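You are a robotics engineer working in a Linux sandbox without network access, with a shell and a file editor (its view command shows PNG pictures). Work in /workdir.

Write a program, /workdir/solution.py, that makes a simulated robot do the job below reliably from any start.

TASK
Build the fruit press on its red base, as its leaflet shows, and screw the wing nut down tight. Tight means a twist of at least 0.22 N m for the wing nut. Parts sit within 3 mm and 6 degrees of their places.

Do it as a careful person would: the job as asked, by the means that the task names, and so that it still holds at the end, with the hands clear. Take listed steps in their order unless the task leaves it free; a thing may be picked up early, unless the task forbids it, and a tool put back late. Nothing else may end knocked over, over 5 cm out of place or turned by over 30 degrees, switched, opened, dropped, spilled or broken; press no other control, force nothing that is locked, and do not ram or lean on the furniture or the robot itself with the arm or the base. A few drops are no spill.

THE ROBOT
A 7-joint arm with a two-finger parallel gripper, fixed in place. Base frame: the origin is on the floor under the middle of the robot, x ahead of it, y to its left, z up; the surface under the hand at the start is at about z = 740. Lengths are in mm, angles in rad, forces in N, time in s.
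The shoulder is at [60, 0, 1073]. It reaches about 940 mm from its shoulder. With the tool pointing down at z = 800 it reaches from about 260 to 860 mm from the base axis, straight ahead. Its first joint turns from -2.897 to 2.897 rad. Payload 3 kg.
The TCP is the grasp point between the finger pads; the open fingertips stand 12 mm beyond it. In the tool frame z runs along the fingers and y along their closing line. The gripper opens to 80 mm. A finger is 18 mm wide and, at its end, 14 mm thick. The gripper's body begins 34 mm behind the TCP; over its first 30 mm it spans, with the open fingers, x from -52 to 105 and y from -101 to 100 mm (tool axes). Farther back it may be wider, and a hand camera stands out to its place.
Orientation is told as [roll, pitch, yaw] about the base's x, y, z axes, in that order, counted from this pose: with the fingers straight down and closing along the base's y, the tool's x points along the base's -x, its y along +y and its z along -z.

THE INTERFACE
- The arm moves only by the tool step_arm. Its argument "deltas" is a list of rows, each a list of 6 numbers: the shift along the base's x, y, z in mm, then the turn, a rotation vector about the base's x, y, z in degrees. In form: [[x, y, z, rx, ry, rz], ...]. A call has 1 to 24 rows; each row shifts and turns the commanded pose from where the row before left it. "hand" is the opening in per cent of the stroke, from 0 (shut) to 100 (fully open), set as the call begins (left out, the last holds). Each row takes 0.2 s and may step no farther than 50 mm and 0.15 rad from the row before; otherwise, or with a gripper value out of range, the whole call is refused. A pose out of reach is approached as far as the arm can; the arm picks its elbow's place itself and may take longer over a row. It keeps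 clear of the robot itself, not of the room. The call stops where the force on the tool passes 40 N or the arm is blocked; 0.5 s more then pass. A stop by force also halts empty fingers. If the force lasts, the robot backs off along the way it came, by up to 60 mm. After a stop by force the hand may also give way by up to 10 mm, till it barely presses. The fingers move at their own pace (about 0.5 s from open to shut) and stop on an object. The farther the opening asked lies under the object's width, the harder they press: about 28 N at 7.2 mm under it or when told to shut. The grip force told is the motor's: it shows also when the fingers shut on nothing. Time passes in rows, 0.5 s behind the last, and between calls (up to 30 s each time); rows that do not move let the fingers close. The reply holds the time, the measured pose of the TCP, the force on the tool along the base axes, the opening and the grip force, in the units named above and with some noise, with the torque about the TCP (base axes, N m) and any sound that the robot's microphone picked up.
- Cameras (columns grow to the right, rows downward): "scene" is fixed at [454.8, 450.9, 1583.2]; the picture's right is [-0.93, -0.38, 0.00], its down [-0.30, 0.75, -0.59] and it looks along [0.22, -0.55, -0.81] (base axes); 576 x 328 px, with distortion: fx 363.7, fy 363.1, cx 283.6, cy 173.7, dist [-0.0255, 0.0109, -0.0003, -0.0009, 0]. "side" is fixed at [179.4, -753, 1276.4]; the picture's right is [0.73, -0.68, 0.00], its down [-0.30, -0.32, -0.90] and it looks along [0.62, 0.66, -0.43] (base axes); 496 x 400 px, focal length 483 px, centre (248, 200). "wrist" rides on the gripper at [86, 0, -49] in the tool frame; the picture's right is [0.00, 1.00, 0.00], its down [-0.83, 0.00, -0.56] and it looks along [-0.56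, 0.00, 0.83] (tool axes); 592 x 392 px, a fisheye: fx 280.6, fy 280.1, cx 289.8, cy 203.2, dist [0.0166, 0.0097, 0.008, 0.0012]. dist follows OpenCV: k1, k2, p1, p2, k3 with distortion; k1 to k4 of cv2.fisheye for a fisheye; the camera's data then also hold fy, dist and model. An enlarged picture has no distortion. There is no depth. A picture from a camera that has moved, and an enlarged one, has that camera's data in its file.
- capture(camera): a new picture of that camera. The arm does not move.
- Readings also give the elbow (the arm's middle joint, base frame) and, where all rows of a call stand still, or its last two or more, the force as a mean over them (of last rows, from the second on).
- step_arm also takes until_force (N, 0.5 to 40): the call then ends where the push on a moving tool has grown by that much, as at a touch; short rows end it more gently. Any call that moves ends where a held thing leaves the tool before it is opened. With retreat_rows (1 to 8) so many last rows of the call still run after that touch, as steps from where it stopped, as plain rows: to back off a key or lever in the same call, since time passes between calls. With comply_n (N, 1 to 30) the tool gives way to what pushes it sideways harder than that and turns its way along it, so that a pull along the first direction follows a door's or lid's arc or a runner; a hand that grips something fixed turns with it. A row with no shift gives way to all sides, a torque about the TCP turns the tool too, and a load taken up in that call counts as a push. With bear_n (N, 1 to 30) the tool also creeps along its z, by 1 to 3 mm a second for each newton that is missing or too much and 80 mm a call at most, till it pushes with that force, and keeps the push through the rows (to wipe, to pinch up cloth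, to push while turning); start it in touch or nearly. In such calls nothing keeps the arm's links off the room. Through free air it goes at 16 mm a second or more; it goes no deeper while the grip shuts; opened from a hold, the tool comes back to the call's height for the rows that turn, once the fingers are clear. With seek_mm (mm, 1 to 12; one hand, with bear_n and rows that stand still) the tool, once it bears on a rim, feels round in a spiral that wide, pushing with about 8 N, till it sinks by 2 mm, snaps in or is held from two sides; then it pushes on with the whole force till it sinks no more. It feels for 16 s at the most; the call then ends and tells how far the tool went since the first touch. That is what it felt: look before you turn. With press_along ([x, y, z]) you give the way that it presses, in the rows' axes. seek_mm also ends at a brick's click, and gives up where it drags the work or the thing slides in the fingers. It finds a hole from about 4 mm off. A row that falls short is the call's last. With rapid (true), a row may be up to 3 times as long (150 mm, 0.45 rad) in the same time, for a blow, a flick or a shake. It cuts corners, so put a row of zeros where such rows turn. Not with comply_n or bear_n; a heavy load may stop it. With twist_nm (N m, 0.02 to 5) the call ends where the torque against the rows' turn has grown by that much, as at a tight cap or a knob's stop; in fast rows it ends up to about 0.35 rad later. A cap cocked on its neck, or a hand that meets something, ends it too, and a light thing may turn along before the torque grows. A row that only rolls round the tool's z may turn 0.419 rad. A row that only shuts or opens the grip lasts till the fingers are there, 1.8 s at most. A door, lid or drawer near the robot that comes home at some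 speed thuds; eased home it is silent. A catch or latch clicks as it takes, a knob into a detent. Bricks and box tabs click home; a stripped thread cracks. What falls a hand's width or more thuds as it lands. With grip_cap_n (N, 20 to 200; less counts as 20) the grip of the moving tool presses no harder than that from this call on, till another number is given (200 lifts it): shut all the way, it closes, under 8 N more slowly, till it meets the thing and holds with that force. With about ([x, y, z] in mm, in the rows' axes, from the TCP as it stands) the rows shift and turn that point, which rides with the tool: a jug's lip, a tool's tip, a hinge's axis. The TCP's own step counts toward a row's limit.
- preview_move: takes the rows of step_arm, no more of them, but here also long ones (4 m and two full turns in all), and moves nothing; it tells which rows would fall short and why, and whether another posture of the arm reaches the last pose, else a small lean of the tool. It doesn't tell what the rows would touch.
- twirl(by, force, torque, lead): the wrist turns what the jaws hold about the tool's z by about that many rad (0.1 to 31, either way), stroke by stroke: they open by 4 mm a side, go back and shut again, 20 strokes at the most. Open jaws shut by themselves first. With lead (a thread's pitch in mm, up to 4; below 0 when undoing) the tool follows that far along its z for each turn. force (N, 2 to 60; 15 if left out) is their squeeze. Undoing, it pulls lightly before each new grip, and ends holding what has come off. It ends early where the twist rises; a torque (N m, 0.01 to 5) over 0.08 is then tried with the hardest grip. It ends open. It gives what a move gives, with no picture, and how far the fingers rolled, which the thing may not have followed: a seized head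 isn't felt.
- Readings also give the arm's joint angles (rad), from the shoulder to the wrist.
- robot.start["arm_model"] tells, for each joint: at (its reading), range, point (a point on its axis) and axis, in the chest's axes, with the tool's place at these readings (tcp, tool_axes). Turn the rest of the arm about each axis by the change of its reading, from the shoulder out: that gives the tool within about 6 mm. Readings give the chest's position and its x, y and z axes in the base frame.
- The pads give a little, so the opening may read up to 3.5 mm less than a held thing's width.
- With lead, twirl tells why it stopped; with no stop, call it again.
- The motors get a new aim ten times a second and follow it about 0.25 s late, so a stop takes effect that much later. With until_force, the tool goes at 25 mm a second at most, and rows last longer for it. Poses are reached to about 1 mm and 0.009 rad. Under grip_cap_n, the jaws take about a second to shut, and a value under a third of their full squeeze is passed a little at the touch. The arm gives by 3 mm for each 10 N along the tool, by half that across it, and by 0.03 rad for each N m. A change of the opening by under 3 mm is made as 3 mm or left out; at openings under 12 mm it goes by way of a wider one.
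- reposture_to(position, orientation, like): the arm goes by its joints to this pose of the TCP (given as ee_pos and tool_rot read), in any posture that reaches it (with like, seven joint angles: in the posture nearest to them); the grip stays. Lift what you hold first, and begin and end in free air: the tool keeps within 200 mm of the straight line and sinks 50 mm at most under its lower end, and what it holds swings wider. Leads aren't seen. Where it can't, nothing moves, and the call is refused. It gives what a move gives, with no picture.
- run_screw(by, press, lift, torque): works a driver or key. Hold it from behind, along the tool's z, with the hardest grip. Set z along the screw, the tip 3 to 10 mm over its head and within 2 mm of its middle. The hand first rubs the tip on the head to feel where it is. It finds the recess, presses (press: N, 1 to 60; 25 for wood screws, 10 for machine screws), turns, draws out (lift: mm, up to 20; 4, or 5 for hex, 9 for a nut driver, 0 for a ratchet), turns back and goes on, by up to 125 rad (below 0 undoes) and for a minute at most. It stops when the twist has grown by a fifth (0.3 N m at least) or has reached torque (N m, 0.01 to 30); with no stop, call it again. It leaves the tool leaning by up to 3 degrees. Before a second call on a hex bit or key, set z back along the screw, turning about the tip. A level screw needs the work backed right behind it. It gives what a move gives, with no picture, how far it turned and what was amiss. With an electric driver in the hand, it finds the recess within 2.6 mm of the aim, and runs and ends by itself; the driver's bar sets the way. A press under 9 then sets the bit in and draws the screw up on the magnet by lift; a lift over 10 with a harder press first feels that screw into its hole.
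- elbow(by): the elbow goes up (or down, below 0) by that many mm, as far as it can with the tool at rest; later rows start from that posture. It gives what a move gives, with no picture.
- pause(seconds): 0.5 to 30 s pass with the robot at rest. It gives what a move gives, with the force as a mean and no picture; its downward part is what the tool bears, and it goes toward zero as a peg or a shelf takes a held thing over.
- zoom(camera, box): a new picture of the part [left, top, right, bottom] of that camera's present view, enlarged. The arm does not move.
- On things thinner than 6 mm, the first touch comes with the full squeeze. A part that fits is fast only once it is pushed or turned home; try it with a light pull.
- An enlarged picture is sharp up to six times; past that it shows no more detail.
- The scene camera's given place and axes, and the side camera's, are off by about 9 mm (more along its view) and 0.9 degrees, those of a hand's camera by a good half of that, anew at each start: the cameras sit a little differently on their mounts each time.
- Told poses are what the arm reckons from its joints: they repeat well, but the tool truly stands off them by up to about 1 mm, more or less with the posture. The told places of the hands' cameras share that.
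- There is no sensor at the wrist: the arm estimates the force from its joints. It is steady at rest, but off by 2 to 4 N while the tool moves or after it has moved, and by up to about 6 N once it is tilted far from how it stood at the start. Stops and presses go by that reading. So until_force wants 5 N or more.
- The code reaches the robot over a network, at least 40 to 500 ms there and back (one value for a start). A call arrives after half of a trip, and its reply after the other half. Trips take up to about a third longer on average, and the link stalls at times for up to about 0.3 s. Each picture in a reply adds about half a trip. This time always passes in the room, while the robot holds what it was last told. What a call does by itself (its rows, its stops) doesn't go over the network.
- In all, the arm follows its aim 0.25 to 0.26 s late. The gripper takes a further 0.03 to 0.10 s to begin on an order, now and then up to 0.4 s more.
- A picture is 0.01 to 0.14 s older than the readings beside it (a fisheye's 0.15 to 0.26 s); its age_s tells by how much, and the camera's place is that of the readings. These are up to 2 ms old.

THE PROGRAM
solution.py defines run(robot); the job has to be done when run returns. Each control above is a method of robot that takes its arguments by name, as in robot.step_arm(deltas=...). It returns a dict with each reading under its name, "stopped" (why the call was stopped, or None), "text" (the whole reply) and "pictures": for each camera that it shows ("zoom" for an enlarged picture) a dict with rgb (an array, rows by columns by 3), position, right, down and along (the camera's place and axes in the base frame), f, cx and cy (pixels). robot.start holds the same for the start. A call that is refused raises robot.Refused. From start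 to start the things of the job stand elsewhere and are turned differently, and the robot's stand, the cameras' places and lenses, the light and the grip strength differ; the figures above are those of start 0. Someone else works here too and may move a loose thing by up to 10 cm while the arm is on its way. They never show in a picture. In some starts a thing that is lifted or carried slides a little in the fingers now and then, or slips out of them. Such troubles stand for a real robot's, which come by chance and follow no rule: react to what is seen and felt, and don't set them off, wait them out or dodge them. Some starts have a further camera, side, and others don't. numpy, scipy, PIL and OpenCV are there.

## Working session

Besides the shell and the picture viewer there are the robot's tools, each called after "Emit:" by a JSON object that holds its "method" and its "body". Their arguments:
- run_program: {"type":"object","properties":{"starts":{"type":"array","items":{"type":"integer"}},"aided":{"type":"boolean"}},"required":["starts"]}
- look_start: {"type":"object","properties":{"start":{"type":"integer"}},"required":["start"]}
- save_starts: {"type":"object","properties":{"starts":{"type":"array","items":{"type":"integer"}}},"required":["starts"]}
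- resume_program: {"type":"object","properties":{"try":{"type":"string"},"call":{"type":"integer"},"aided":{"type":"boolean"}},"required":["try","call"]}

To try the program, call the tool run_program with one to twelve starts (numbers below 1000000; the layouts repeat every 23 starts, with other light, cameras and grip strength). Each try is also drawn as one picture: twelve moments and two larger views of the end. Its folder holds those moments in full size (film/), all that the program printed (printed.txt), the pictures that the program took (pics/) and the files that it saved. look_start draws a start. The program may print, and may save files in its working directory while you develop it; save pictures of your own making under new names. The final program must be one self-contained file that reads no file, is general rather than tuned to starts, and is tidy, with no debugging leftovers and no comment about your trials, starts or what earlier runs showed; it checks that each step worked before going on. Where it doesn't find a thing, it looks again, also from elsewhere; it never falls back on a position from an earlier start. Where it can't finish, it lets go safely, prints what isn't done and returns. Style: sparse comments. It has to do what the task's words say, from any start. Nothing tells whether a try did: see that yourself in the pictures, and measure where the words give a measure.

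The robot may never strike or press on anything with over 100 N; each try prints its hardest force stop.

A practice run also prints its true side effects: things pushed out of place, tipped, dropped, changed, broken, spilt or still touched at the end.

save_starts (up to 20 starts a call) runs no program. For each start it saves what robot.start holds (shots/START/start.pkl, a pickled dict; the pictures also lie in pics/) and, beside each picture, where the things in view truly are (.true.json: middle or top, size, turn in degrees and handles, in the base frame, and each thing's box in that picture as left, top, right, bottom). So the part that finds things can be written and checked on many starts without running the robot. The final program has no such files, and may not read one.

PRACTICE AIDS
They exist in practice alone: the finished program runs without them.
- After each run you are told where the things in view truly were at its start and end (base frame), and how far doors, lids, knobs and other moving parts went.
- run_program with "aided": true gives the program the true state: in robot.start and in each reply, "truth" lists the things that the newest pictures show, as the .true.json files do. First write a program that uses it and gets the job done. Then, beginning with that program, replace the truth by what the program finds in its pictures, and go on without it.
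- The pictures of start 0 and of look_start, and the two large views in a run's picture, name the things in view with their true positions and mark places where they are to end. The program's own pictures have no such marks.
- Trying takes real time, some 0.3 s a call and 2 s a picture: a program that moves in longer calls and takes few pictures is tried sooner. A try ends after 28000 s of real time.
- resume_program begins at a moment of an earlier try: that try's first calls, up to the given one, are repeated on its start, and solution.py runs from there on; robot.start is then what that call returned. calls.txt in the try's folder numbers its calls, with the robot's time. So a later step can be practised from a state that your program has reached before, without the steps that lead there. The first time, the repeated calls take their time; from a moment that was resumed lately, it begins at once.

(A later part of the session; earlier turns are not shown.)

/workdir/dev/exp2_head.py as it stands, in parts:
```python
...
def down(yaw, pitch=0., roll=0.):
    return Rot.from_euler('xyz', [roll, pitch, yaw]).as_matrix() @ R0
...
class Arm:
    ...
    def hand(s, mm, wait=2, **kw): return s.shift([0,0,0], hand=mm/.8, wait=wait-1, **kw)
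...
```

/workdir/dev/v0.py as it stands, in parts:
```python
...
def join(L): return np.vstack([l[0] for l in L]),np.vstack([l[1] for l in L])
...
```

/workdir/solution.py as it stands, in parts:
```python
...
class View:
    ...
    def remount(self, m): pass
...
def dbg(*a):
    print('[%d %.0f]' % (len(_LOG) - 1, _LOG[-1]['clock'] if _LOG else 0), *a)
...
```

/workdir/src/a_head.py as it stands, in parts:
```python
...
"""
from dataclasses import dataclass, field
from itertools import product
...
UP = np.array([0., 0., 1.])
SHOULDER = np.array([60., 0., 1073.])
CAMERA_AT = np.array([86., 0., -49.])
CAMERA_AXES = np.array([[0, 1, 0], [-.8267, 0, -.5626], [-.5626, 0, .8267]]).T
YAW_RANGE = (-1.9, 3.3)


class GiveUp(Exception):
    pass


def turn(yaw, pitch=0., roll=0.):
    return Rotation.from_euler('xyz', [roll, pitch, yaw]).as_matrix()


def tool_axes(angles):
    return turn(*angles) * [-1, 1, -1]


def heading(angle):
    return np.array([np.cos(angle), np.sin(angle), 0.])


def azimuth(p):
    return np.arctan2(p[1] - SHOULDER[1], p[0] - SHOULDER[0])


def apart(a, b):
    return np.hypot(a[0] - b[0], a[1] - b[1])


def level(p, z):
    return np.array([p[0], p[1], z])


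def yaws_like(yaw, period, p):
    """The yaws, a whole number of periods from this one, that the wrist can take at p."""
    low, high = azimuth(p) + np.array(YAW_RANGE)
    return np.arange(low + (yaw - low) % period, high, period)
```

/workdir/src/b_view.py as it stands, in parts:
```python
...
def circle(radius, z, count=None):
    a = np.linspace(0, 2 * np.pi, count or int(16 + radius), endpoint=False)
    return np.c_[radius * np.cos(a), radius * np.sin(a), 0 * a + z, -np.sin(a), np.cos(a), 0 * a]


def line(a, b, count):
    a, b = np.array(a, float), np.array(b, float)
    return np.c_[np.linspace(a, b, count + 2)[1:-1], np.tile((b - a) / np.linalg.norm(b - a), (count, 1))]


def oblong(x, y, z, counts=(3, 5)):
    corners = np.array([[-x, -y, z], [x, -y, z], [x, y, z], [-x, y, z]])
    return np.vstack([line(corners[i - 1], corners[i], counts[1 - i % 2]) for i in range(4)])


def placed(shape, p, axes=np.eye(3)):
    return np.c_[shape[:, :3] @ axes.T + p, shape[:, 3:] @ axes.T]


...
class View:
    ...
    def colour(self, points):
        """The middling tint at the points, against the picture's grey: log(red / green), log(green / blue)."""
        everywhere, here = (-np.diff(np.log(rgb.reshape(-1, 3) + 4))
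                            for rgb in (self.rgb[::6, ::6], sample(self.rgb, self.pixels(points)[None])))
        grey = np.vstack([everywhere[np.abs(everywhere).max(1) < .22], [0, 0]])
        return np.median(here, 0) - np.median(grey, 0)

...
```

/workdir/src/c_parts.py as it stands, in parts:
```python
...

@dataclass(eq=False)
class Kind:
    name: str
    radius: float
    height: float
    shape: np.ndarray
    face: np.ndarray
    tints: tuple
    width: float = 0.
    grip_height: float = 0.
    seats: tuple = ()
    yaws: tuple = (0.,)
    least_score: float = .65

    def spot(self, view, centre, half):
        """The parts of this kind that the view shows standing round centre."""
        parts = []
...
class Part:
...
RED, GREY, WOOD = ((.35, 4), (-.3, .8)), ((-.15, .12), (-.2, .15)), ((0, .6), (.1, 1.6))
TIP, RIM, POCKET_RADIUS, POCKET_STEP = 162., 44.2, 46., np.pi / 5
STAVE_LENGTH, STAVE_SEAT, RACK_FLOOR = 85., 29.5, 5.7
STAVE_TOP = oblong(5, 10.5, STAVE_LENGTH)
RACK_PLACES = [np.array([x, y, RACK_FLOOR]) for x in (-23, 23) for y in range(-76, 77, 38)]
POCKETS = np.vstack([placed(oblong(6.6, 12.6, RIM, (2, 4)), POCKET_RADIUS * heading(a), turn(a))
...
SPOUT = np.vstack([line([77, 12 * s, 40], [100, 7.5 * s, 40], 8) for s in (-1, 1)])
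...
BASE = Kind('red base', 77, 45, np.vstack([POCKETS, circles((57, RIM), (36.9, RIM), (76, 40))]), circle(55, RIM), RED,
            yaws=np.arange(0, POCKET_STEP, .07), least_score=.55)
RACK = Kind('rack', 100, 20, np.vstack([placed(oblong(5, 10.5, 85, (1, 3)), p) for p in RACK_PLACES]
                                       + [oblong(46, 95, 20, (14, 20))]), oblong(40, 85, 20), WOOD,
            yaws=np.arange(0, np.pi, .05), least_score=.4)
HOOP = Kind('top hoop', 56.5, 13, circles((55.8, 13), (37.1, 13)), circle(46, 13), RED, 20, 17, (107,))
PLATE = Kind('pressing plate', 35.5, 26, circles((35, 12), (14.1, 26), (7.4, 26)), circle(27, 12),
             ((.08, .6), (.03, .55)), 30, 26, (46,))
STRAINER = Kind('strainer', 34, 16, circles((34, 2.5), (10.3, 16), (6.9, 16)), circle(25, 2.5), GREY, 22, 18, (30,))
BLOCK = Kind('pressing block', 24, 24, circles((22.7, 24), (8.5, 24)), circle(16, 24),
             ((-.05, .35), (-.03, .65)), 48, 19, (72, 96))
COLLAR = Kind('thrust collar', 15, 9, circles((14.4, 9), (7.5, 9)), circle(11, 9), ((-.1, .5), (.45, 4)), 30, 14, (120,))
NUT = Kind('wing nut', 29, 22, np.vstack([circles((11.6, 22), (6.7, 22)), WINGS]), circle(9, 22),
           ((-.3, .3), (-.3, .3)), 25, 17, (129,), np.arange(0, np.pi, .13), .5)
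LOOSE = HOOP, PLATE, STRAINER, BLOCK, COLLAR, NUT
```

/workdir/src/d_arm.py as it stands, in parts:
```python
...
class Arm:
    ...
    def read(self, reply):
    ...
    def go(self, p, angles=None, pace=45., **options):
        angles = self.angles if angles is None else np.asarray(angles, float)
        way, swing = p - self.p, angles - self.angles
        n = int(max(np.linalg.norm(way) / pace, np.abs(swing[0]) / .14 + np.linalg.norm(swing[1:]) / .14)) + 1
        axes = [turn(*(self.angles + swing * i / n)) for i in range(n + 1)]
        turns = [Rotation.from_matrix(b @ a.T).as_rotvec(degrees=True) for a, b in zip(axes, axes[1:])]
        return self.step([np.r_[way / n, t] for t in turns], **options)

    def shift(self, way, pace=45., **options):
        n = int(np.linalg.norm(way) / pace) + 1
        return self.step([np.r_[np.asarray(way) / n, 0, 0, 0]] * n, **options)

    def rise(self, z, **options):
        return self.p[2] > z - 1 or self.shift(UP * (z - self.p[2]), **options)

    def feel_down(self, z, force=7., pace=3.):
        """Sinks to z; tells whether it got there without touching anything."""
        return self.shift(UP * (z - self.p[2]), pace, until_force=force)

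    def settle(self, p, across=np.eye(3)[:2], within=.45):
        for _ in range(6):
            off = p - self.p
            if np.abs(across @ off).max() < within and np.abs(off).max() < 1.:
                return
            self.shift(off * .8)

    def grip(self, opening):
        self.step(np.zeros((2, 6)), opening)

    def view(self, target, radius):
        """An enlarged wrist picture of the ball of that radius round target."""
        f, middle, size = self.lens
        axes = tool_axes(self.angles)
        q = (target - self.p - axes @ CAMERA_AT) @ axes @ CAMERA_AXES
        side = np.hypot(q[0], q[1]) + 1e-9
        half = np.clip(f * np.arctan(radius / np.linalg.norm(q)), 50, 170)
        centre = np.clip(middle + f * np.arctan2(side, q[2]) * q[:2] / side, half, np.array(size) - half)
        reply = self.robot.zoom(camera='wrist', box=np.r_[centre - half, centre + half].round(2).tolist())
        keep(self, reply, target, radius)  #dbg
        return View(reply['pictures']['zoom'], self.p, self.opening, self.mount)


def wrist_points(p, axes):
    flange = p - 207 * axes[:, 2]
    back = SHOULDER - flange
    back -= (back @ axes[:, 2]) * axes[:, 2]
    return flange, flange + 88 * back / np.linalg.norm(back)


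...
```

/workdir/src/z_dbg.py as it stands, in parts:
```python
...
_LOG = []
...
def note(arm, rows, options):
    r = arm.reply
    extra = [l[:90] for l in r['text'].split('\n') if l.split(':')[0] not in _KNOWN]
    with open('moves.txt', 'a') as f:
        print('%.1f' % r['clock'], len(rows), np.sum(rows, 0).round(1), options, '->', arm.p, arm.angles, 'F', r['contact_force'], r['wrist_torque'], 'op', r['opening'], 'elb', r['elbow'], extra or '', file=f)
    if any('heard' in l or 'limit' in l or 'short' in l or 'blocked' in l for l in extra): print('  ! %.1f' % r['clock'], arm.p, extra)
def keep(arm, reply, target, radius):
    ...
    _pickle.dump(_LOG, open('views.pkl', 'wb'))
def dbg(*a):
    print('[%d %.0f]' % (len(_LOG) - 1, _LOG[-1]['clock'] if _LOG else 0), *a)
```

View /workdir/pics/m1.png

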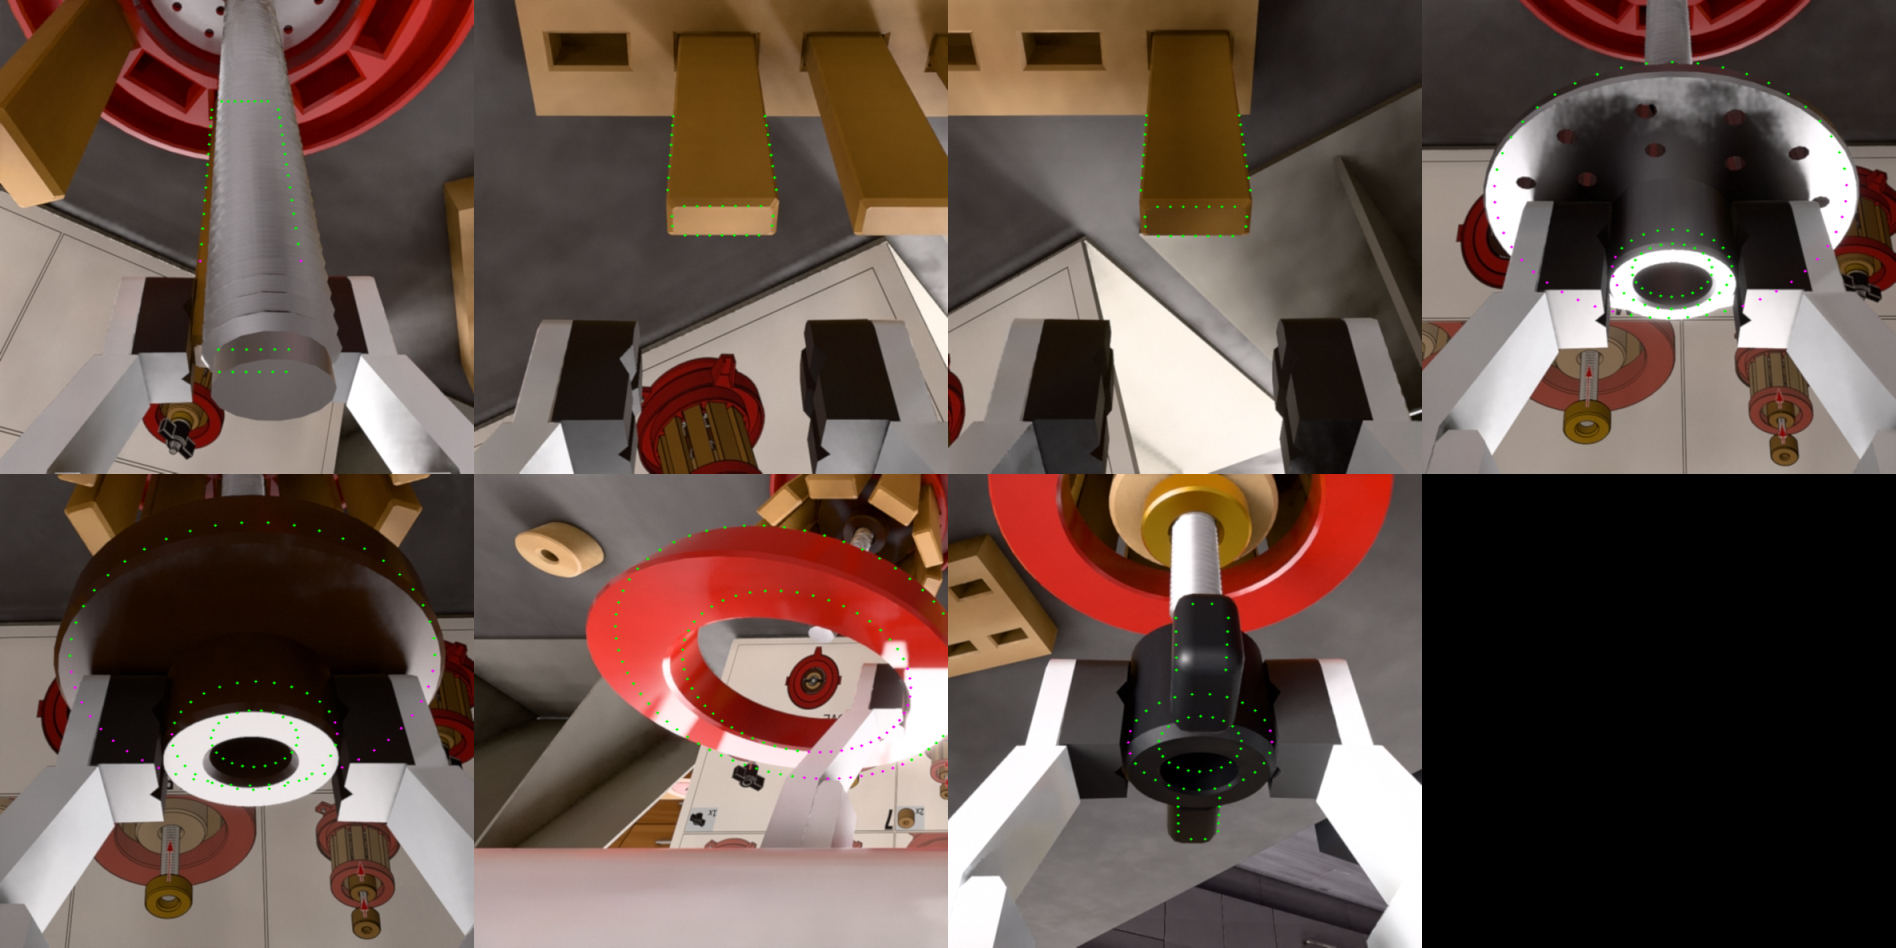

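```bash
cd /workdir; python3 - <<'E'
s=open('src/c_parts.py').read()
s=s.replace("STAVE_TOP = oblong(5, 10.5, STAVE_LENGTH)\n","""STAVE_TOP = np.vstack([oblong(4, 10, 85, (2, 7))] + [line([-4, y, 50], [-4, y, 84], 8) for y in (-11, 11)])
STAVE_FRONT = np.vstack([line([-4, y, 0], [-4, y, 70], 14) for y in (-11, 11)]
                        + [line([x, -9, z], [x, 9, z], 7) for x, z in ((-5, 1), (-4, 85), (4, 85))])
""")
s=s.replace("STAVE_LENGTH, STAVE_SEAT, RACK_FLOOR = 85., 29.5, 5.7","RACK_FLOOR, POCKET_FLOOR = 5.7, 29.5")
s=s.replace("HOOP = Kind(","STAVE = Kind('stave', 12, 85, STAVE_FRONT, oblong(2, 8, 85), WOOD, 22)\nHOOP = Kind(")
s=s.replace("48, 19, (72, 96))","48, 19, (72, 96), least_score=.8)")
s+='''

@dataclass
class Hold:
    """A part in the hand: upright at this pitch, its foot then at offset (ahead, left, up) from the TCP."""
    kind: Kind
    offset: np.ndarray
    pitch: float

    @property
    def foot(self):
        return turn(0, -self.pitch) @ self.offset

    def tcp(self, foot, yaw):
        return foot - turn(yaw) @ self.offset
'''
open('src/c_parts.py','w').write(s)
s=open('src/d_arm.py').read()
a=s.index("    def settle("); b=s.index("    def grip(")
s=s[:a]+'''    def place_of(self, point):
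        return self.p + turn(*self.angles) @ point

    def settle(self, p, point=np.zeros(3), within=(.45, .45, 1.)):
        """Brings a point that rides with the hand to p; point and within go ahead, left and up from the hand."""
        for _ in range(6):
            off = p - self.place_of(point)
            if (np.abs(off @ turn(self.angles[0])) < within).all():
                return
            self.shift(off * (.8 if np.linalg.norm(off) < 3 else 1))

    def feel_in(self, p, point, depth, enough, asides, within=(.45, .45, 1.)):
        """Lowers the point from p by depth; where it touches before it has sunk enough, tries again a little aside."""
        for aside in asides:
            self.settle(p + turn(self.angles[0]) @ np.r_[aside, 0], point, within)
            top = self.p[2] + p[2] - self.place_of(point)[2]
            if self.feel_down(top - depth) or self.p[2] < top - enough:
                return True
            dbg('touched', top - self.p[2], 'of', depth, aside)  #dbg
            self.shift(UP * (top - self.p[2]))
        return False

'''+s[b:]
s=s.rstrip()+'''


def slab(xs, ys, zs, spacing=6.):
    return np.array(list(product(*(np.linspace(a, b, int(np.ceil(abs(b - a) / spacing)) + 1) for a, b in (xs, ys, zs)))))


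BODY = np.vstack([slab((-19, 19), (-101, 101), (-34, -34)), slab((-32, 32), (-101, 101), (-52, -52)),
                  slab((-53, -30), (-14, 14), (-46.5, -46.5)), slab((75, 107), (-25, 25), (-44, -44)),
                  slab((32, 75), (-25, 25), (-58, -58)), slab((-53, 107), (-25, 25), (-85, -85), 12),
                  slab((-35, 35), (-101, 101), (-100, -100), 14)])
FINGER = np.vstack([slab((-9, 9), (0, thickness), (z, z), 4.5)
                    for z, thickness in ((12, 14), (2, 15.5), (-7.5, 18), (-16, 22), (-25, 25), (-33, 28))])


def hand_points(p, angles, opening):
    finger = FINGER + [0, opening / 2, 0]
    return np.vstack([BODY, finger, finger * [1, -1, 1]]) @ tool_axes(angles).T + p


def dip(pitch):
    """How far the lowest corner of the fingertips hangs under the TCP."""
    return 12 * np.cos(pitch) + 9 * abs(np.sin(pitch))
'''
open('src/d_arm.py','w').write(s)
s=open('src/a_head.py').read()
s=s.replace("class GiveUp(Exception):\n    pass\n","class GiveUp(Exception):\n    \"\"\"The job can't be finished.\"\"\"\n\n\nclass Missed(Exception):\n    \"\"\"A step failed and may be tried again.\"\"\"\n").replace("dataclass, field","dataclass")
open('src/a_head.py','w').write(s)
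E
cat > src/e_bench.py <<'E'
# ---------------------------------------------------------------- the bench: what lies where, and safe ways over it

class Bench:
    def __init__(self, arm):
        self.arm = arm
        self.table = 740.
        self.base = self.rack = None
        self.loose, self.racked = [], []
        self.wanted = {kind: len(kind.seats) for kind in LOOSE}
        self.fixed = []

    def on_base(self, height):
        return self.base.p + UP * height

    def pocket(self, k):
        """The middle of a pocket's floor and the direction in which it lies from the spindle."""
        angle = self.base.yaw + k * POCKET_STEP
        return self.on_base(POCKET_FLOOR) + POCKET_RADIUS * heading(angle), angle

    def posts(self, skip=()):
        """Everything known to stand on the table, as upright cylinders: x, y, radius, top."""
        posts = list(self.fixed)
        for part in self.loose + self.racked:
            if part not in skip:
                posts += posts_of(part)
        return np.array(posts).reshape(-1, 4)

    def room(self, p, angles, opening, posts):
        """The gap between the hand and the posts or the leaflet, which leans behind the base."""
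        if self.base is None:
            return np.inf
        points = hand_points(p, angles, opening)
        x, y, z = (points - self.base.p).T
        gap = np.maximum(np.minimum(165 + .55 * z, 205) - x, z - 290).min()
        posts = posts[(np.hypot(*(posts[:, :2] - p[:2]).T) < posts[:, 2] + 170) & (posts[:, 3] > points[:, 2].min() - 30)]
        beside = np.hypot(points[:, :1] - posts[:, 0], points[:, 1:2] - posts[:, 1]) - posts[:, 2]
        above = points[:, 2:] - posts[:, 3]
        return np.where((beside > 0) & (above > 0), np.hypot(beside, above), np.maximum(beside, above)).min(initial=gap)

    def lowest(self, p, angles, opening):
        """The lowest TCP height, over p or at it, that leaves the hand free."""
        posts, z = self.posts(), p[2]
        while self.room(level(p, z), angles, opening, posts) < 1.2 and z < self.table + TIP + 20:
            z += .5
        return z

    def aloft(self, p, angles, height):
        """A place high over p, drawn back till the hand can turn there."""
        q = level(p, max(p[2], self.table + height))
        if self.base is not None and q[2] < self.table + 320:
            q[0] = min(q[0], self.base.p[0] + 85)
        while apart(q, SHOULDER) > 450 and not in_reach(q, angles):
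            q -= 8 * heading(azimuth(q))
        return q

    def travel(self, p, angles, hang=0., opening=None):
        """Goes to the pose, straight if that way is free, else over the top; hang is how far a held part hangs down."""
        arm, angles, posts = self.arm, np.asarray(angles, float), self.posts()
        n = int(max(np.linalg.norm(p - arm.p) / 20, np.abs(angles - arm.angles).max() / .15)) + 2
        way = zip(np.linspace(arm.p, p, n), np.linspace(arm.angles, angles, n))
        width = max(arm.opening, opening or 0)
        if hang or not all(reachable(*pose) and self.room(*pose, width, posts) > 12 for pose in way):
            height = TIP + 22 + max(hang, 20)
            arm.rise(self.table + CLEAR)
            for stop in (arm.p, arm.angles), (p, angles):
                arm.go(self.aloft(*stop, height), stop[1], opening=opening)
            if apart(arm.p, p) > 5 and p[2] < arm.p[2] - 5:
                arm.go(level(p, max(p[2], self.table + CLEAR)), angles)
        if not arm.go(p, angles, opening=opening):
            raise Missed('the hand did not get where it was sent')

    def look(self, target, radius, distance, yaw=None, lean=.2):
        """A view of target from that distance, as near to that yaw and lean from the upright as the arm can."""
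        yaw = azimuth(target) if yaw is None else yaw
        posts = self.posts()
        options = product(np.arange(-8, 9) * .4, lean + np.arange(-2, 6) * .1)
        for swing, slant in sorted(options, key=lambda o: abs(o[0]) + 4 * abs(o[1] - lean)):
            angles = yaw + swing, SIGHT - slant, 0.
            p = target + distance * turn(angles[0], -slant) @ UP - tool_axes(angles) @ CAMERA_AT
            if reachable(p, angles) and self.room(p, angles, 80, posts) > 15:
                self.travel(p, angles, opening=80)
                return self.arm.view(target, radius)
        raise Missed('no place to look from')

    def find_base(self):
        for x, y in product((640, 420, 800), (-100, 230, -430, 560)):
            target = np.array([x, y, self.table])
            for base in BASE.spot(self.look(target, 230, 440), target, 240)[:1]:
                if self.calibrate(base):
                    return
        raise GiveUp('the red base was not found')

    def calibrate(self, base):
        """Fits the base's place and the camera's mount together to views from all round."""
        self.base, self.fixed = base, [(*base.p[:2], 15, self.table + TIP + 10)]
        views, pixels = [], []
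        for distance, swing, lean in ((300, 0, .2), (230, -1.5, .5), (230, 0, .65), (380, 1.2, .35), (230, 1.5, .05), (240, 2.8, .35)):
            view = self.look(self.on_base(RIM), 85, distance, azimuth(base.p) + swing, lean)
            for seen in BASE.spot(view, base.p, 25)[:1]:
                yaw = base.yaw + (seen.yaw - base.yaw + POCKET_STEP / 2) % POCKET_STEP - POCKET_STEP / 2
                x, share = fit([view], lambda x, _: placed(BASE.shape, x[:3], turn(x[3])), [*seen.p, yaw], [5, 5, 10, .1])
                dbg('base', x, seen.score, share)  #dbg
                views.append(view)
                pixels.append(view.pixels(placed(BASE.shape, x[:3], turn(x[3]))[:, :3]))
        if len(views) < 4:
            self.base, self.fixed = None, []
            return False

        def model(x, view):
            view.remount(x[4:])
            return placed(BASE.shape, x[:3], turn(x[3]))

        def misses(x):
            return np.concatenate([view.pixels(model(x, view)[:, :3]) - u for view, u in zip(views, pixels)]).ravel()

        x = least_squares(misses, np.r_[base.p, base.yaw, np.zeros(6)], loss='soft_l1').x
        x, share = fit(views, model, x, [5, 5, 5, .1, 5, 5, 5, 1, 1, 1], (1.5, 1, 1))
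        dbg('calibrated', x, share)  #dbg
        self.base, self.arm.mount, self.table = Part(BASE, x[:3], x[3]), x[4:], x[2]
        for view in views:
            view.remount(x[4:])
        spout = max(x[3] + np.arange(10) * POCKET_STEP, key=lambda yaw: sum(
            fit([view], lambda d, _: placed(SPOUT, x[:3], turn(yaw + d[0])), [0], [.005], (1.5,))[1] for view in views))
        dbg('spout', spout)  #dbg
        self.fixed = [(*(x[:3] + out * heading(spout + side))[:2], radius, self.table + top) for out, side, radius, top in (
            (0, 0, 5.5, TIP), (0, 0, 77, RIM), (82, 0, 12, 40), (93, 0, 9, 40), (80, np.pi / 2, 13, 12), (80, -np.pi / 2, 13, 12))]
        return True

    def take_stock(self, sightings):
        """Keeps the best of the sightings that can be the parts still wanted; older knowledge fills the gaps."""
        kept = []
        for parts in sightings, self.loose:
            for part in sorted(parts, key=lambda part: (LOOSE.index(part.kind), -part.score)):
                x, y, _ = part.p - self.base.p
                if (x < 170 and abs(y) < 545 and np.hypot(x, y) > 55
                        and sum(other.kind is part.kind for other in kept) < self.wanted[part.kind]
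                        and all(apart(part.p, other.p) > .6 * (part.kind.radius + other.kind.radius) for other in kept)):
                    kept.append(part)
        self.loose = kept
        dbg('stock', [(p.kind.name.split()[-1], p.p[:2].round(1).tolist(), round(float(p.score), 2)) for p in kept])  #dbg

    def sightings(self, view, centre, half):
        return [part for kind in LOOSE if self.wanted[kind] for part in kind.spot(view, centre, half)]

    def look_round(self, p):
        centre = level(p, self.table)
        self.take_stock(self.sightings(self.look(centre, 160, 380, self.arm.angles[0]), centre, 170))

    def survey(self, attempt=0):
        """Looks over the whole work area, from other places at each attempt."""
        sightings, racks = [], []
        aside, swing = ((0, 0), (90, .9), (-90, -.9))[attempt % 3]
        columns = np.array([-360, -120, 120, 360]) + aside
        for x, y in [(30, y) for y in columns] + [(-200 - abs(aside), y) for y in columns[::-1]]:
            centre = self.base.p + [x, y, 0]
            centre[0] = max(centre[0], 330)
            view = self.look(centre, 210, 420, azimuth(centre) + swing)
            sightings += self.sightings(view, centre, 220)
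            if self.rack is None:
                racks += RACK.spot(view, centre, 220)
        self.take_stock(sightings)
        for rack in sorted(racks, key=lambda rack: -rack.score)[:3]:
            if self.rack is None:
                self.measure_rack(rack)

    def measure_rack(self, guess):
        view = self.look(guess.p + UP * 55, 125, 350)
        for rack in RACK.spot(view, guess.p, 90)[:1]:
            dbg('rack', rack.p, rack.yaw, rack.score)  #dbg
            if rack.score > .5:
                self.rack, yaw = rack, (rack.yaw - azimuth(rack.p) + np.pi / 2) % np.pi - np.pi / 2 + azimuth(rack.p)
                self.racked = [Part(STAVE, rack.p + turn(yaw) @ place, yaw) for place in RACK_PLACES]
                self.fixed += [(*stave.p[:2], 27, self.table + RACK.height) for stave in self.racked]

    def locate(self, kind):
        for attempt in range(1, 5):
            parts = [part for part in self.loose if part.kind is kind]
            if parts:
                return parts[0]
            if attempt < 4:
                self.survey(attempt)
        raise GiveUp(f'the {kind.name} was not found')


def posts_of(part):
    top, kind = part.p[2] + part.kind.height, part.kind
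    if kind is STAVE:
        spots = [(0, y, 5) for y in (-6, 0, 6)]
    elif kind is NUT:
        spots = [(0, 0, 12.5)] + [(x, 0, 5) for x in (-24, -16, 16, 24)]
    elif kind is HOOP:
        spots = [(*point[:2], 10) for point in circle(46.5, 0, 30)]
    else:
        spots = [(0, 0, kind.radius)]
    return [(*(part.p + turn(part.yaw) @ [x, y, 0])[:2], radius, top) for x, y, radius in spots]
E
cat > src/f_job.py <<'E'
# ---------------------------------------------------------------- the job

PITCHES = 0., -.1, .1, -.2, .2, -.3, .3, -.4, .4, -.5
ROUND_ABOUT = [(0, 0)] + [tuple(r * heading(a)[:2]) for r in (1.6, 3.2) for a in np.arange(6) * 1.05 + r]


class Press:
    def __init__(self, robot):
        self.arm = Arm(robot)
        self.bench = Bench(self.arm)
        self.filled = []

    def build(self):
        self.to_do = [('find the parts', self.find_parts), ('strainer', lambda: self.fit_ring(STRAINER))]
        self.to_do += [(f'stave {n + 1}', self.fit_stave) for n in range(10)]
        self.to_do += [(kind.name, lambda kind=kind: self.fit_ring(kind)) for kind in (PLATE, HOOP, BLOCK, BLOCK, COLLAR, NUT)]
        self.to_do += [('tighten the wing nut', self.tighten)]
        while self.to_do:
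            name, step = self.to_do[0]
            for _ in range(6):
                try:
                    step()
                    break
                except Missed as why:
                    print(f'{name}: {why}; trying again')
                    self.arm.rise(self.bench.table + CLEAR)
            else:
                raise GiveUp(f'{name} failed again and again')
            self.to_do.pop(0)

    def find_parts(self):
        bench = self.bench
        self.arm.rise(bench.table + 330)
        if bench.base is None:
            bench.find_base()
        for attempt in range(3):
            bench.survey(attempt)
            if bench.rack is not None:
                return
        raise GiveUp('the rack of staves was not found')

    # ------------------------------------------------------------ in the hand

    def holds(self, kind):
        return -3.5 < self.arm.opening - kind.width < 2

    def inspect(self, hold):
        """Measures how the part now sits in the fingers."""
        arm, kind = self.arm, hold.kind
        if not self.holds(kind):
            raise Missed('it slipped out of the fingers')
        view = arm.view(arm.place_of(hold.foot * [1, 1, .45]), max(kind.radius + 15, kind.height * .7))

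        def model(x, _):
            axes = turn(*arm.angles) @ turn(0, -x[3])
            return placed(kind.shape, arm.p + axes @ x[:3], axes)

        start = np.r_[hold.offset, hold.pitch]
        x, share = fit([view], model, start, [2, .5, 3, .06])
        dbg('held', kind.name, (x - start) * [1, 1, 1, 57.3], round(share, 2))  #dbg
        return Hold(kind, x[:3], x[3]) if share > .5 else hold

    # ------------------------------------------------------------ parts that go over the spindle

    def plan_grip(self, part):
        """The TCP's place, the hand's angles and the opening that take the part with the most room."""
        bench, kind = self.bench, part.kind
        posts, options = bench.posts(skip=[part]), []
        yaws = yaws_like(part.yaw, np.pi, part.p) if kind is NUT else yaws_like(azimuth(part.p), np.pi / 12, part.p)
        for yaw, pitch, aside in product(yaws, PITCHES, (-46.5, 46.5) if kind is HOOP else (0,)):
            p, angles = part.p + turn(yaw) @ [0, aside, kind.grip_height + dip(pitch) - 12], (yaw, pitch, 0.)
            if reachable(p, angles) and reachable(level(p, bench.table + CLEAR), angles):
                outward = np.abs(hand_points(p, angles, 0)[:, 1] - bench.base.p[1]).max()
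                for play in (16, 8):
                    room = bench.room(p, angles, kind.width + play, posts)
                    cost = (14 * abs(pitch) + .4 * abs(yaw - azimuth(p)) - min(room, 9) - play / 8
                            + max(outward - 480, 0) / 15 + 20 * (room < 2))
                    options.append((cost, room, p, angles, kind.width + play))
        if not options:
            raise GiveUp(f'the {kind.name} is out of reach')
        dbg('grip', kind.name, *(np.round(v, 2) for v in min(options, key=lambda option: option[0])))  #dbg
        return min(options, key=lambda option: option[0])[2:]

    def fetch(self, kind):
        arm, bench = self.arm, self.bench
        part = bench.locate(kind)
        p, angles, opening = self.plan_grip(part)
        bench.travel(p + UP * 30, angles, opening=opening)
        view = arm.view(part.p + UP * kind.height / 2, kind.radius + 12)
        x, share = fit([view], lambda x, _: placed(kind.shape, level(x, bench.table), turn(x[2])),
                       [*part.p[:2], part.yaw], [3, 3, .1])
        dbg('last look', x - [*part.p[:2], part.yaw], round(share, 2))  #dbg
        bench.loose.remove(part)
        foot = level(x, bench.table)
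        p = p + foot - part.p
        if share > .45:
            arm.settle(level(p, arm.p[2] - 8), within=(.7, .7, 3))
            if arm.feel_down(p[2], pace=5):
                arm.grip(0)
                if self.holds(kind):
                    hold = Hold(kind, (foot - arm.p) @ turn(arm.angles[0]), arm.angles[1])
                    hold.offset[1] = round(hold.offset[1] / 46.5) * 46.5
                    self.lift(Part(kind, foot))
                    return hold
                arm.grip(opening)
        arm.rise(bench.table + 100)
        bench.look_round(part.p)
        raise Missed('it could not be taken where it was last seen')

    def lift(self, part):
        """Lifts the gripped part, drawing it out from under the base's rim or spout first."""
        self.arm.shift(UP * 3)
        for x, y, radius, top in self.bench.fixed[1:4]:
            overlap = radius + part.kind.radius + 2 - apart(part.p, (x, y))
            if overlap > 0:
                way = overlap * level(part.p - [x, y, 0], 0) / apart(part.p, (x, y))
                dbg('drawn out', way)  #dbg
                self.arm.shift(way, 5)
                part.p = part.p + way
        self.arm.shift(UP * 40, 14)

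    def fit_ring(self, kind):
        arm, bench = self.arm, self.bench
        seat = kind.seats[-bench.wanted[kind]]
        hold = self.fetch(kind)
        mouth = bench.on_base(POCKET_FLOOR + STAVE.height if kind is HOOP else TIP)
        yaw = self.spindle_yaw(hold)
        bench.travel(hold.tcp(bench.on_base(TIP + 14), yaw), (yaw, hold.pitch, 0), hang=25)
        hold = self.inspect(hold)
        angles = yaw, hold.pitch, 0
        arm.go(hold.tcp(mouth + UP * 10, yaw), angles)
        end = bench.lowest(hold.tcp(bench.on_base(seat + .5), yaw), angles, kind.width + 5) + hold.offset[2]
        depth = mouth[2] + 5 - end
        if not arm.feel_in(mouth + UP * 5, hold.foot, depth, 0 if kind is HOOP else 14, ROUND_ABOUT):
            raise GiveUp(f'the {kind.name} does not go over the spindle')
        dbg('release', kind.name, arm.p, arm.place_of(hold.foot)[2] - bench.table, end - bench.table)  #dbg
        if not self.holds(kind):
            raise Missed('it slipped out of the fingers')
        arm.grip(arm.opening + 5)
        arm.shift(UP * 45, 15)
        bench.wanted[kind] -= 1
        if kind is HOOP:
            bench.fixed += posts_of(Part(HOOP, bench.on_base(seat)))
        if kind is not NUT:
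            self.check_seat(kind, seat)

    def spindle_yaw(self, hold):
        bench = self.bench
        for swing in sorted(np.arange(-6, 11) * .3, key=abs):
            yaw = azimuth(bench.base.p) + swing
            if all(reachable(hold.tcp(bench.on_base(TIP + 45), yaw), (yaw, hold.pitch + more, 0)) for more in (-.05, .05)):
                return yaw
        raise GiveUp('the spindle is out of reach')

    def check_seat(self, kind, seat):
        bench = self.bench
        foot = bench.on_base(seat)
        view = bench.look(foot + UP * kind.height, kind.radius + 15, TIP + 130 - seat, self.arm.angles[0], .2)
        x, share = fit([view], lambda x, _: placed(kind.shape, x), foot, [1, 1, 4], (2, 1, 1))
        dbg('seat', kind.name, x - foot, round(share, 2), view.colour(placed(kind.face, x)[:, :3]))  #dbg

    # ------------------------------------------------------------ staves

    def plan_stave(self):
        """The next stave and pocket, with the hand's angles at both. Every other pocket is filled first."""
        bench, options = self.bench, []
        free = [k for k in range(10) if k not in self.filled]
        lone = [k for k in free if not self.filled or (k - self.filled[0]) % 2 == 0]
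        depth = 14 if lone else 9
        for stave in bench.racked:
            mates = [other for other in bench.racked if other is not stave and apart(other.p, stave.p) < 42]
            if len(mates) > 1:
                continue
            posts = bench.posts(skip=bench.racked)
            for yaw, pitch in product(yaws_like(stave.yaw, np.pi, stave.p), PITCHES[:7]):
                p, angles = stave.p + UP * (STAVE.height + 12 * np.cos(pitch) - depth), (yaw, pitch, 0.)
                if not (reachable(p, angles) and reachable(level(p, bench.table + CLEAR), angles)):
                    continue
                room = bench.room(p, angles, 26, posts)
                hold = Hold(STAVE, stave.p - p, pitch)
                for k in lone or free:
                    floor, outward = bench.pocket(k)
                    for turned in yaws_like(outward, np.pi, floor):
                        if reachable(hold.tcp(floor + UP * 60, turned), (turned, pitch, 0)):
                            inward = np.cos(turned - outward) > 0
                            cost = (10 * abs(pitch) + 3 * inward + 40 * max(pitch * (-1 if inward else 1), 0) - min(room, 6)
                                    + 30 * (room < 2) + .5 * abs(yaw - azimuth(p)) + apart(p, SHOULDER) / 100)
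                            options.append((cost, room, stave, mates, angles, hold, k, turned))
        if not options:
            raise GiveUp('no stave is within reach')
        best = min(options, key=lambda option: option[0])
        dbg('stave', best[2].p, np.round(best[4], 2), 'room %.1f' % best[1], 'pocket', best[6], round(best[7], 2))  #dbg
        return best[2:]

    def fit_stave(self):
        arm, bench = self.arm, self.bench
        stave, mates, angles, hold, k, yaw = self.plan_stave()
        self.take_stave(stave, mates, angles, hold)
        floor, _ = bench.pocket(k)
        mouth = level(floor, bench.table + RIM)
        bench.travel(hold.tcp(mouth + UP * 50, yaw), (yaw, hold.pitch, 0), hang=90)
        hold = self.inspect(hold)
        angles = yaw, hold.pitch, 0
        arm.go(hold.tcp(mouth + UP * 10, yaw), angles)
        end = bench.lowest(hold.tcp(floor + UP * 2, yaw), angles, 26) + hold.offset[2]
        depth = mouth[2] + 4 - end
        if not arm.feel_in(mouth + UP * 4, hold.foot, depth, 6.5, ROUND_ABOUT[:7]):
            raise GiveUp('a stave does not go into its pocket')
        dbg('release', arm.p, arm.place_of(hold.foot) - mouth, end - mouth[2])  #dbg
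        arm.grip(26)
        arm.shift(UP * 15, 8)
        arm.rise(bench.table + CLEAR)
        view = arm.view(floor + UP * 75, 30)
        x, share = fit([view], lambda x, _: placed(STAVE_TOP, x[:3], turn(x[3])), [*floor, yaw], [2, 2, 2, .05])
        dbg('stands', (x[:3] - floor) @ turn(yaw), round(share, 2))  #dbg
        self.filled.append(k)
        bench.fixed += posts_of(Part(STAVE, floor, yaw))

    def take_stave(self, stave, mates, angles, hold):
        """Takes a stave by its narrow sides; the gap to the next one is only 2 mm wider than a finger."""
        arm, bench, yaw = self.arm, self.bench, angles[0]
        depth = STAVE.height + hold.offset[2] + dip(hold.pitch)
        bench.travel(hold.tcp(stave.p + UP * 38, yaw), angles, opening=26)
        view = arm.view(stave.p + UP * 72, 32)
        x, share = max((fit([view], lambda x, _: placed(STAVE_TOP, level(x, stave.p[2]), turn(x[2])),
                            [*(stave.p + turn(yaw) @ [0, aside, 0])[:2], yaw], [2, 2, .03]) for aside in (0, -1.5, 1.5)),
                       key=lambda result: result[1])
        dbg('last look', (level(x, stave.p[2]) - stave.p) @ turn(yaw), round(share, 2))  #dbg
        if share < .5:
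            raise Missed('the stave is not where it was seen')
        stave.p = level(x, stave.p[2])
        away = -np.sign((mates[0].p - stave.p) @ turn(yaw)[:, 1]) if mates else 0
        asides = [(0, away * (arm.opening / 2 - 11.85) + more) for more in (0, .8, -.8, 1.6, -1.6)]
        arm.go(hold.tcp(stave.p + UP * (depth + 8), yaw), angles)
        if not arm.feel_in(hold.tcp(stave.p + UP * (depth + 3), yaw), np.zeros(3), depth + 3, depth, asides, (.8, .28, 1.)):
            raise Missed('the fingers do not go down beside the stave')
        arm.grip(0)
        if not self.holds(STAVE):
            arm.grip(26)
            raise Missed('the fingers shut on no stave')
        hold.offset = (stave.p - arm.p) @ turn(yaw) * [1, 0, 1]
        bench.racked.remove(stave)
        arm.shift(UP * 24, 8)

    # ------------------------------------------------------------ the wing nut

    def see_nut(self, height):
        """The nut's foot height over the table and its wings' direction."""
        arm, bench = self.arm, self.bench
        foot = bench.on_base(height)
        view = arm.view(foot + UP * 16, 40)
        x, share = max((fit([view], lambda x, _: placed(NUT.shape, level(foot, x[0]), turn(x[1])), [foot[2], yaw], [3, .2], (2, 1, 1))
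                        for yaw in arm.angles[0] + np.arange(-4, 4) * np.pi / 8), key=lambda result: result[1])
        dbg('nut', x[0] - bench.table, x[1] - arm.angles[0], round(share, 2))  #dbg
        return x[0] - bench.table, x[1]

    def tighten(self):
        arm, bench = self.arm, self.bench
        height, least = 140., azimuth(bench.base.p) + YAW_RANGE[0] + .2
        bench.travel(bench.on_base(CLEAR + 5), (arm.angles[0], 0, 0), opening=72)
        for stroke in range(24):
            arm.go(bench.on_base(height + 50))
            height, wings = self.see_nut(height)
            yaw = yaws_like(wings, np.pi, bench.base.p)[-1]
            grip = bench.on_base(height + 16)
            arm.go(level(grip, arm.p[2]), (yaw, 0, 0))
            arm.go(grip, (yaw, 0, 0))
            arm.settle(grip)
            arm.grip(0)
            sweep = min(np.pi, yaw - least)
            n = int(sweep / (.1 if height < NUT.seats[0] + 1.8 else .2)) + 1
            rows = [[0, 0, -LEAD * sweep / n / (2 * np.pi), 0, 0, -np.degrees(sweep / n)]] * n
            done = not (arm.step(rows, bear_n=5) if height > 139 else arm.step(rows, twist_nm=.45))
            arm.step(np.zeros((3, 6)))
            dbg('stroke', arm.p, round(yaw - arm.angles[0], 2), arm.reply['wrist_torque'], arm.reply['contact_force'], done)  #dbg
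            if done and abs(arm.reply['wrist_torque'][2]) > .4:
                arm.grip(72)
                arm.rise(bench.table + CLEAR)
                self.see_nut(height)
                return
            arm.grip(72)
            height -= LEAD * sweep / (2 * np.pi)
        raise GiveUp('the wing nut does not come tight')


def run(robot):
    press = Press(robot)
    try:
        press.build()
        print('The press is built and its wing nut is tight.')
    except GiveUp as why:
        print(f'Stopped: {why}. Not done: ' + ', '.join(name for name, _ in press.to_do))
    press.arm.rise(press.bench.table + 260)
E
python3 - <<'E'
s=open('/workdir/src/a_head.py').read()
s=s.replace("YAW_RANGE = (-1.9, 3.3)\n","YAW_RANGE = (-1.9, 3.3)\nSIGHT = .39\nCLEAR = 190.\nLEAD = 1.75\n")
open('/workdir/src/a_head.py','w').write(s)
s=open('/workdir/src/d_arm.py').read()
a=s.index("def wrist_points"); b=s.index("def slab")
s=s[:a]+'''def in_reach(p, angles):
    along = tool_axes(angles)[:, 2]
    flange = p - 207 * along
    back = SHOULDER - flange
    back -= (back @ along) * along
    return 250 < np.linalg.norm(flange + 88 * back / np.linalg.norm(back) - SHOULDER) < 706 and apart(p, SHOULDER) > 230


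def reachable(p, angles):
    return in_reach(p, angles) and YAW_RANGE[0] - .03 <= angles[0] - azimuth(p) <= YAW_RANGE[1] + .03


'''+s[b:]
s=s.replace('''        f, middle, size = self.lens
''','''        self.step(np.zeros((1, 6)))
        f, middle, size = self.lens
''')
open('/workdir/src/d_arm.py','w').write(s)
E
cat > build.py <<'E'
import glob, sys
final = 'final' in sys.argv
parts = [open(f).read().strip('\n') for f in sorted(glob.glob('/workdir/src/*.py')) if not (final and 'z_dbg' in f)]
text = '\n\n\n'.join(parts) + '\n'
if final: text = ''.join(l for l in text.splitlines(True) if not l.rstrip().endswith('#dbg'))
open('/workdir/solution.py', 'w').write(text); compile(text, 'solution.py', 'exec'); print(len(text.splitlines()), 'lines')
E
python3 build.py
```

```text
910 lines
```

```bash
cd /workdir; python3 - <<'E'
s=open('src/z_dbg.py').read()
s=s[:s.index('def dbg')]+'''def dbg(*a):
    with open('log.txt', 'a') as f: print('[%d %.0f]' % (len(_LOG) - 1, _LOG[-1]['clock'] if _LOG else 0), *a, file=f)
'''
s=s.replace("print('  ! %.1f' % r['clock'], arm.p, extra)","dbg('  ! %.1f' % r['clock'], arm.p, extra)")
open('src/z_dbg.py','w').write(s)
E
python3 build.py; python3 -m pyflakes solution.py 2>&1 | head
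```

```text
910 lines
python3.13: No module named pyflakes
```

Emit:
{"method": "run_program", "body": {"starts": [0]}}

```text
start 0: the program ran to its end; ended at 236 s after 165 calls; force stops 0; side effects: fp stave5 is still touched; picture: runs/019_start0/film.png
truly, at the start (base frame, mm): oak stave middle [815.0, 196.0, 788.0], turned 178.0 degrees; oak stave middle [813.0, 158.0, 788.0], turned 178.0 degrees; oak stave middle [812.0, 120.0, 788.0], turned 178.0 degrees; oak stave middle [810.0, 82.0, 788.0], turned 178.0 degrees; oak stave middle [809.0, 44.0, 788.0], turned 178.0 degrees; oak stave middle [861.0, 194.0, 788.0], turned 178.0 degrees; oak stave middle [859.0, 156.0, 788.0], turned 178.0 degrees; oak stave middle [858.0, 118.0, 788.0], turned 178.0 degrees; oak stave middle [856.0, 80.0, 788.0], turned 178.0 degrees; oak stave middle [855.0, 42.0, 788.0], turned 178.0 degrees; strainer plate middle [650.0, -193.0, 748.0], turned 86.0 degrees; pressing plate middle [857.0, -177.0, 753.0], turned 155.0 degrees; pressing block middle [656.0, -312.0, 752.0], turned 166.0 degrees; pressing block middle [689.0, -455.0, 752.0], turned -137.0 degrees; thrust collar middle [796.0, -443.0, 744.0], turned -31.0 degrees; top hoop middle [622.0, -3.0, 746.0], turned 141.0 degrees
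truly, at the end (base frame, mm): oak stave middle [815.0, 196.0, 788.0], turned 178.0 degrees; oak stave middle [813.0, 158.0, 788.0], turned 178.0 degrees; oak stave middle [812.0, 120.0, 788.0], turned 178.0 degrees; oak stave middle [810.0, 82.0, 788.0], turned 178.0 degrees; oak stave middle [804.0, -99.0, 959.0], turned 1.0 degrees; oak stave middle [861.0, 194.0, 788.0], turned 178.0 degrees; oak stave middle [859.0, 156.0, 788.0], turned 178.0 degrees; oak stave middle [858.0, 118.0, 788.0], turned 178.0 degrees; oak stave middle [856.0, 80.0, 788.0], turned 178.0 degrees; oak stave middle [855.0, 42.0, 788.0], turned 178.0 degrees; strainer plate middle [760.0, -99.0, 778.0], turned 79.0 degrees; pressing plate middle [857.0, -177.0, 753.0], turned 155.0 degrees; pressing block middle [656.0, -312.0, 752.0], turned 166.0 degrees; pressing block middle [689.0, -455.0, 752.0], turned -137.0 degrees; thrust collar middle [796.0, -443.0, 744.0], turned -31.0 degrees; top hoop middle [622.0, -3.0, 746.0], turned 141.0 degrees
strainer: it could not be taken where it was last seen; trying again
strainer: it slipped out of the fingers; trying again
Stopped: a stave does not go into its pocket. Not done: stave 1, stave 2, stave 3, stave 4, stave 5, stave 6, stave 7, stave 8, stave 9, stave 10, pressing plate, top hoop, pressing block, pressing block, thrust collar, wing nut, tighten the wing nut
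```

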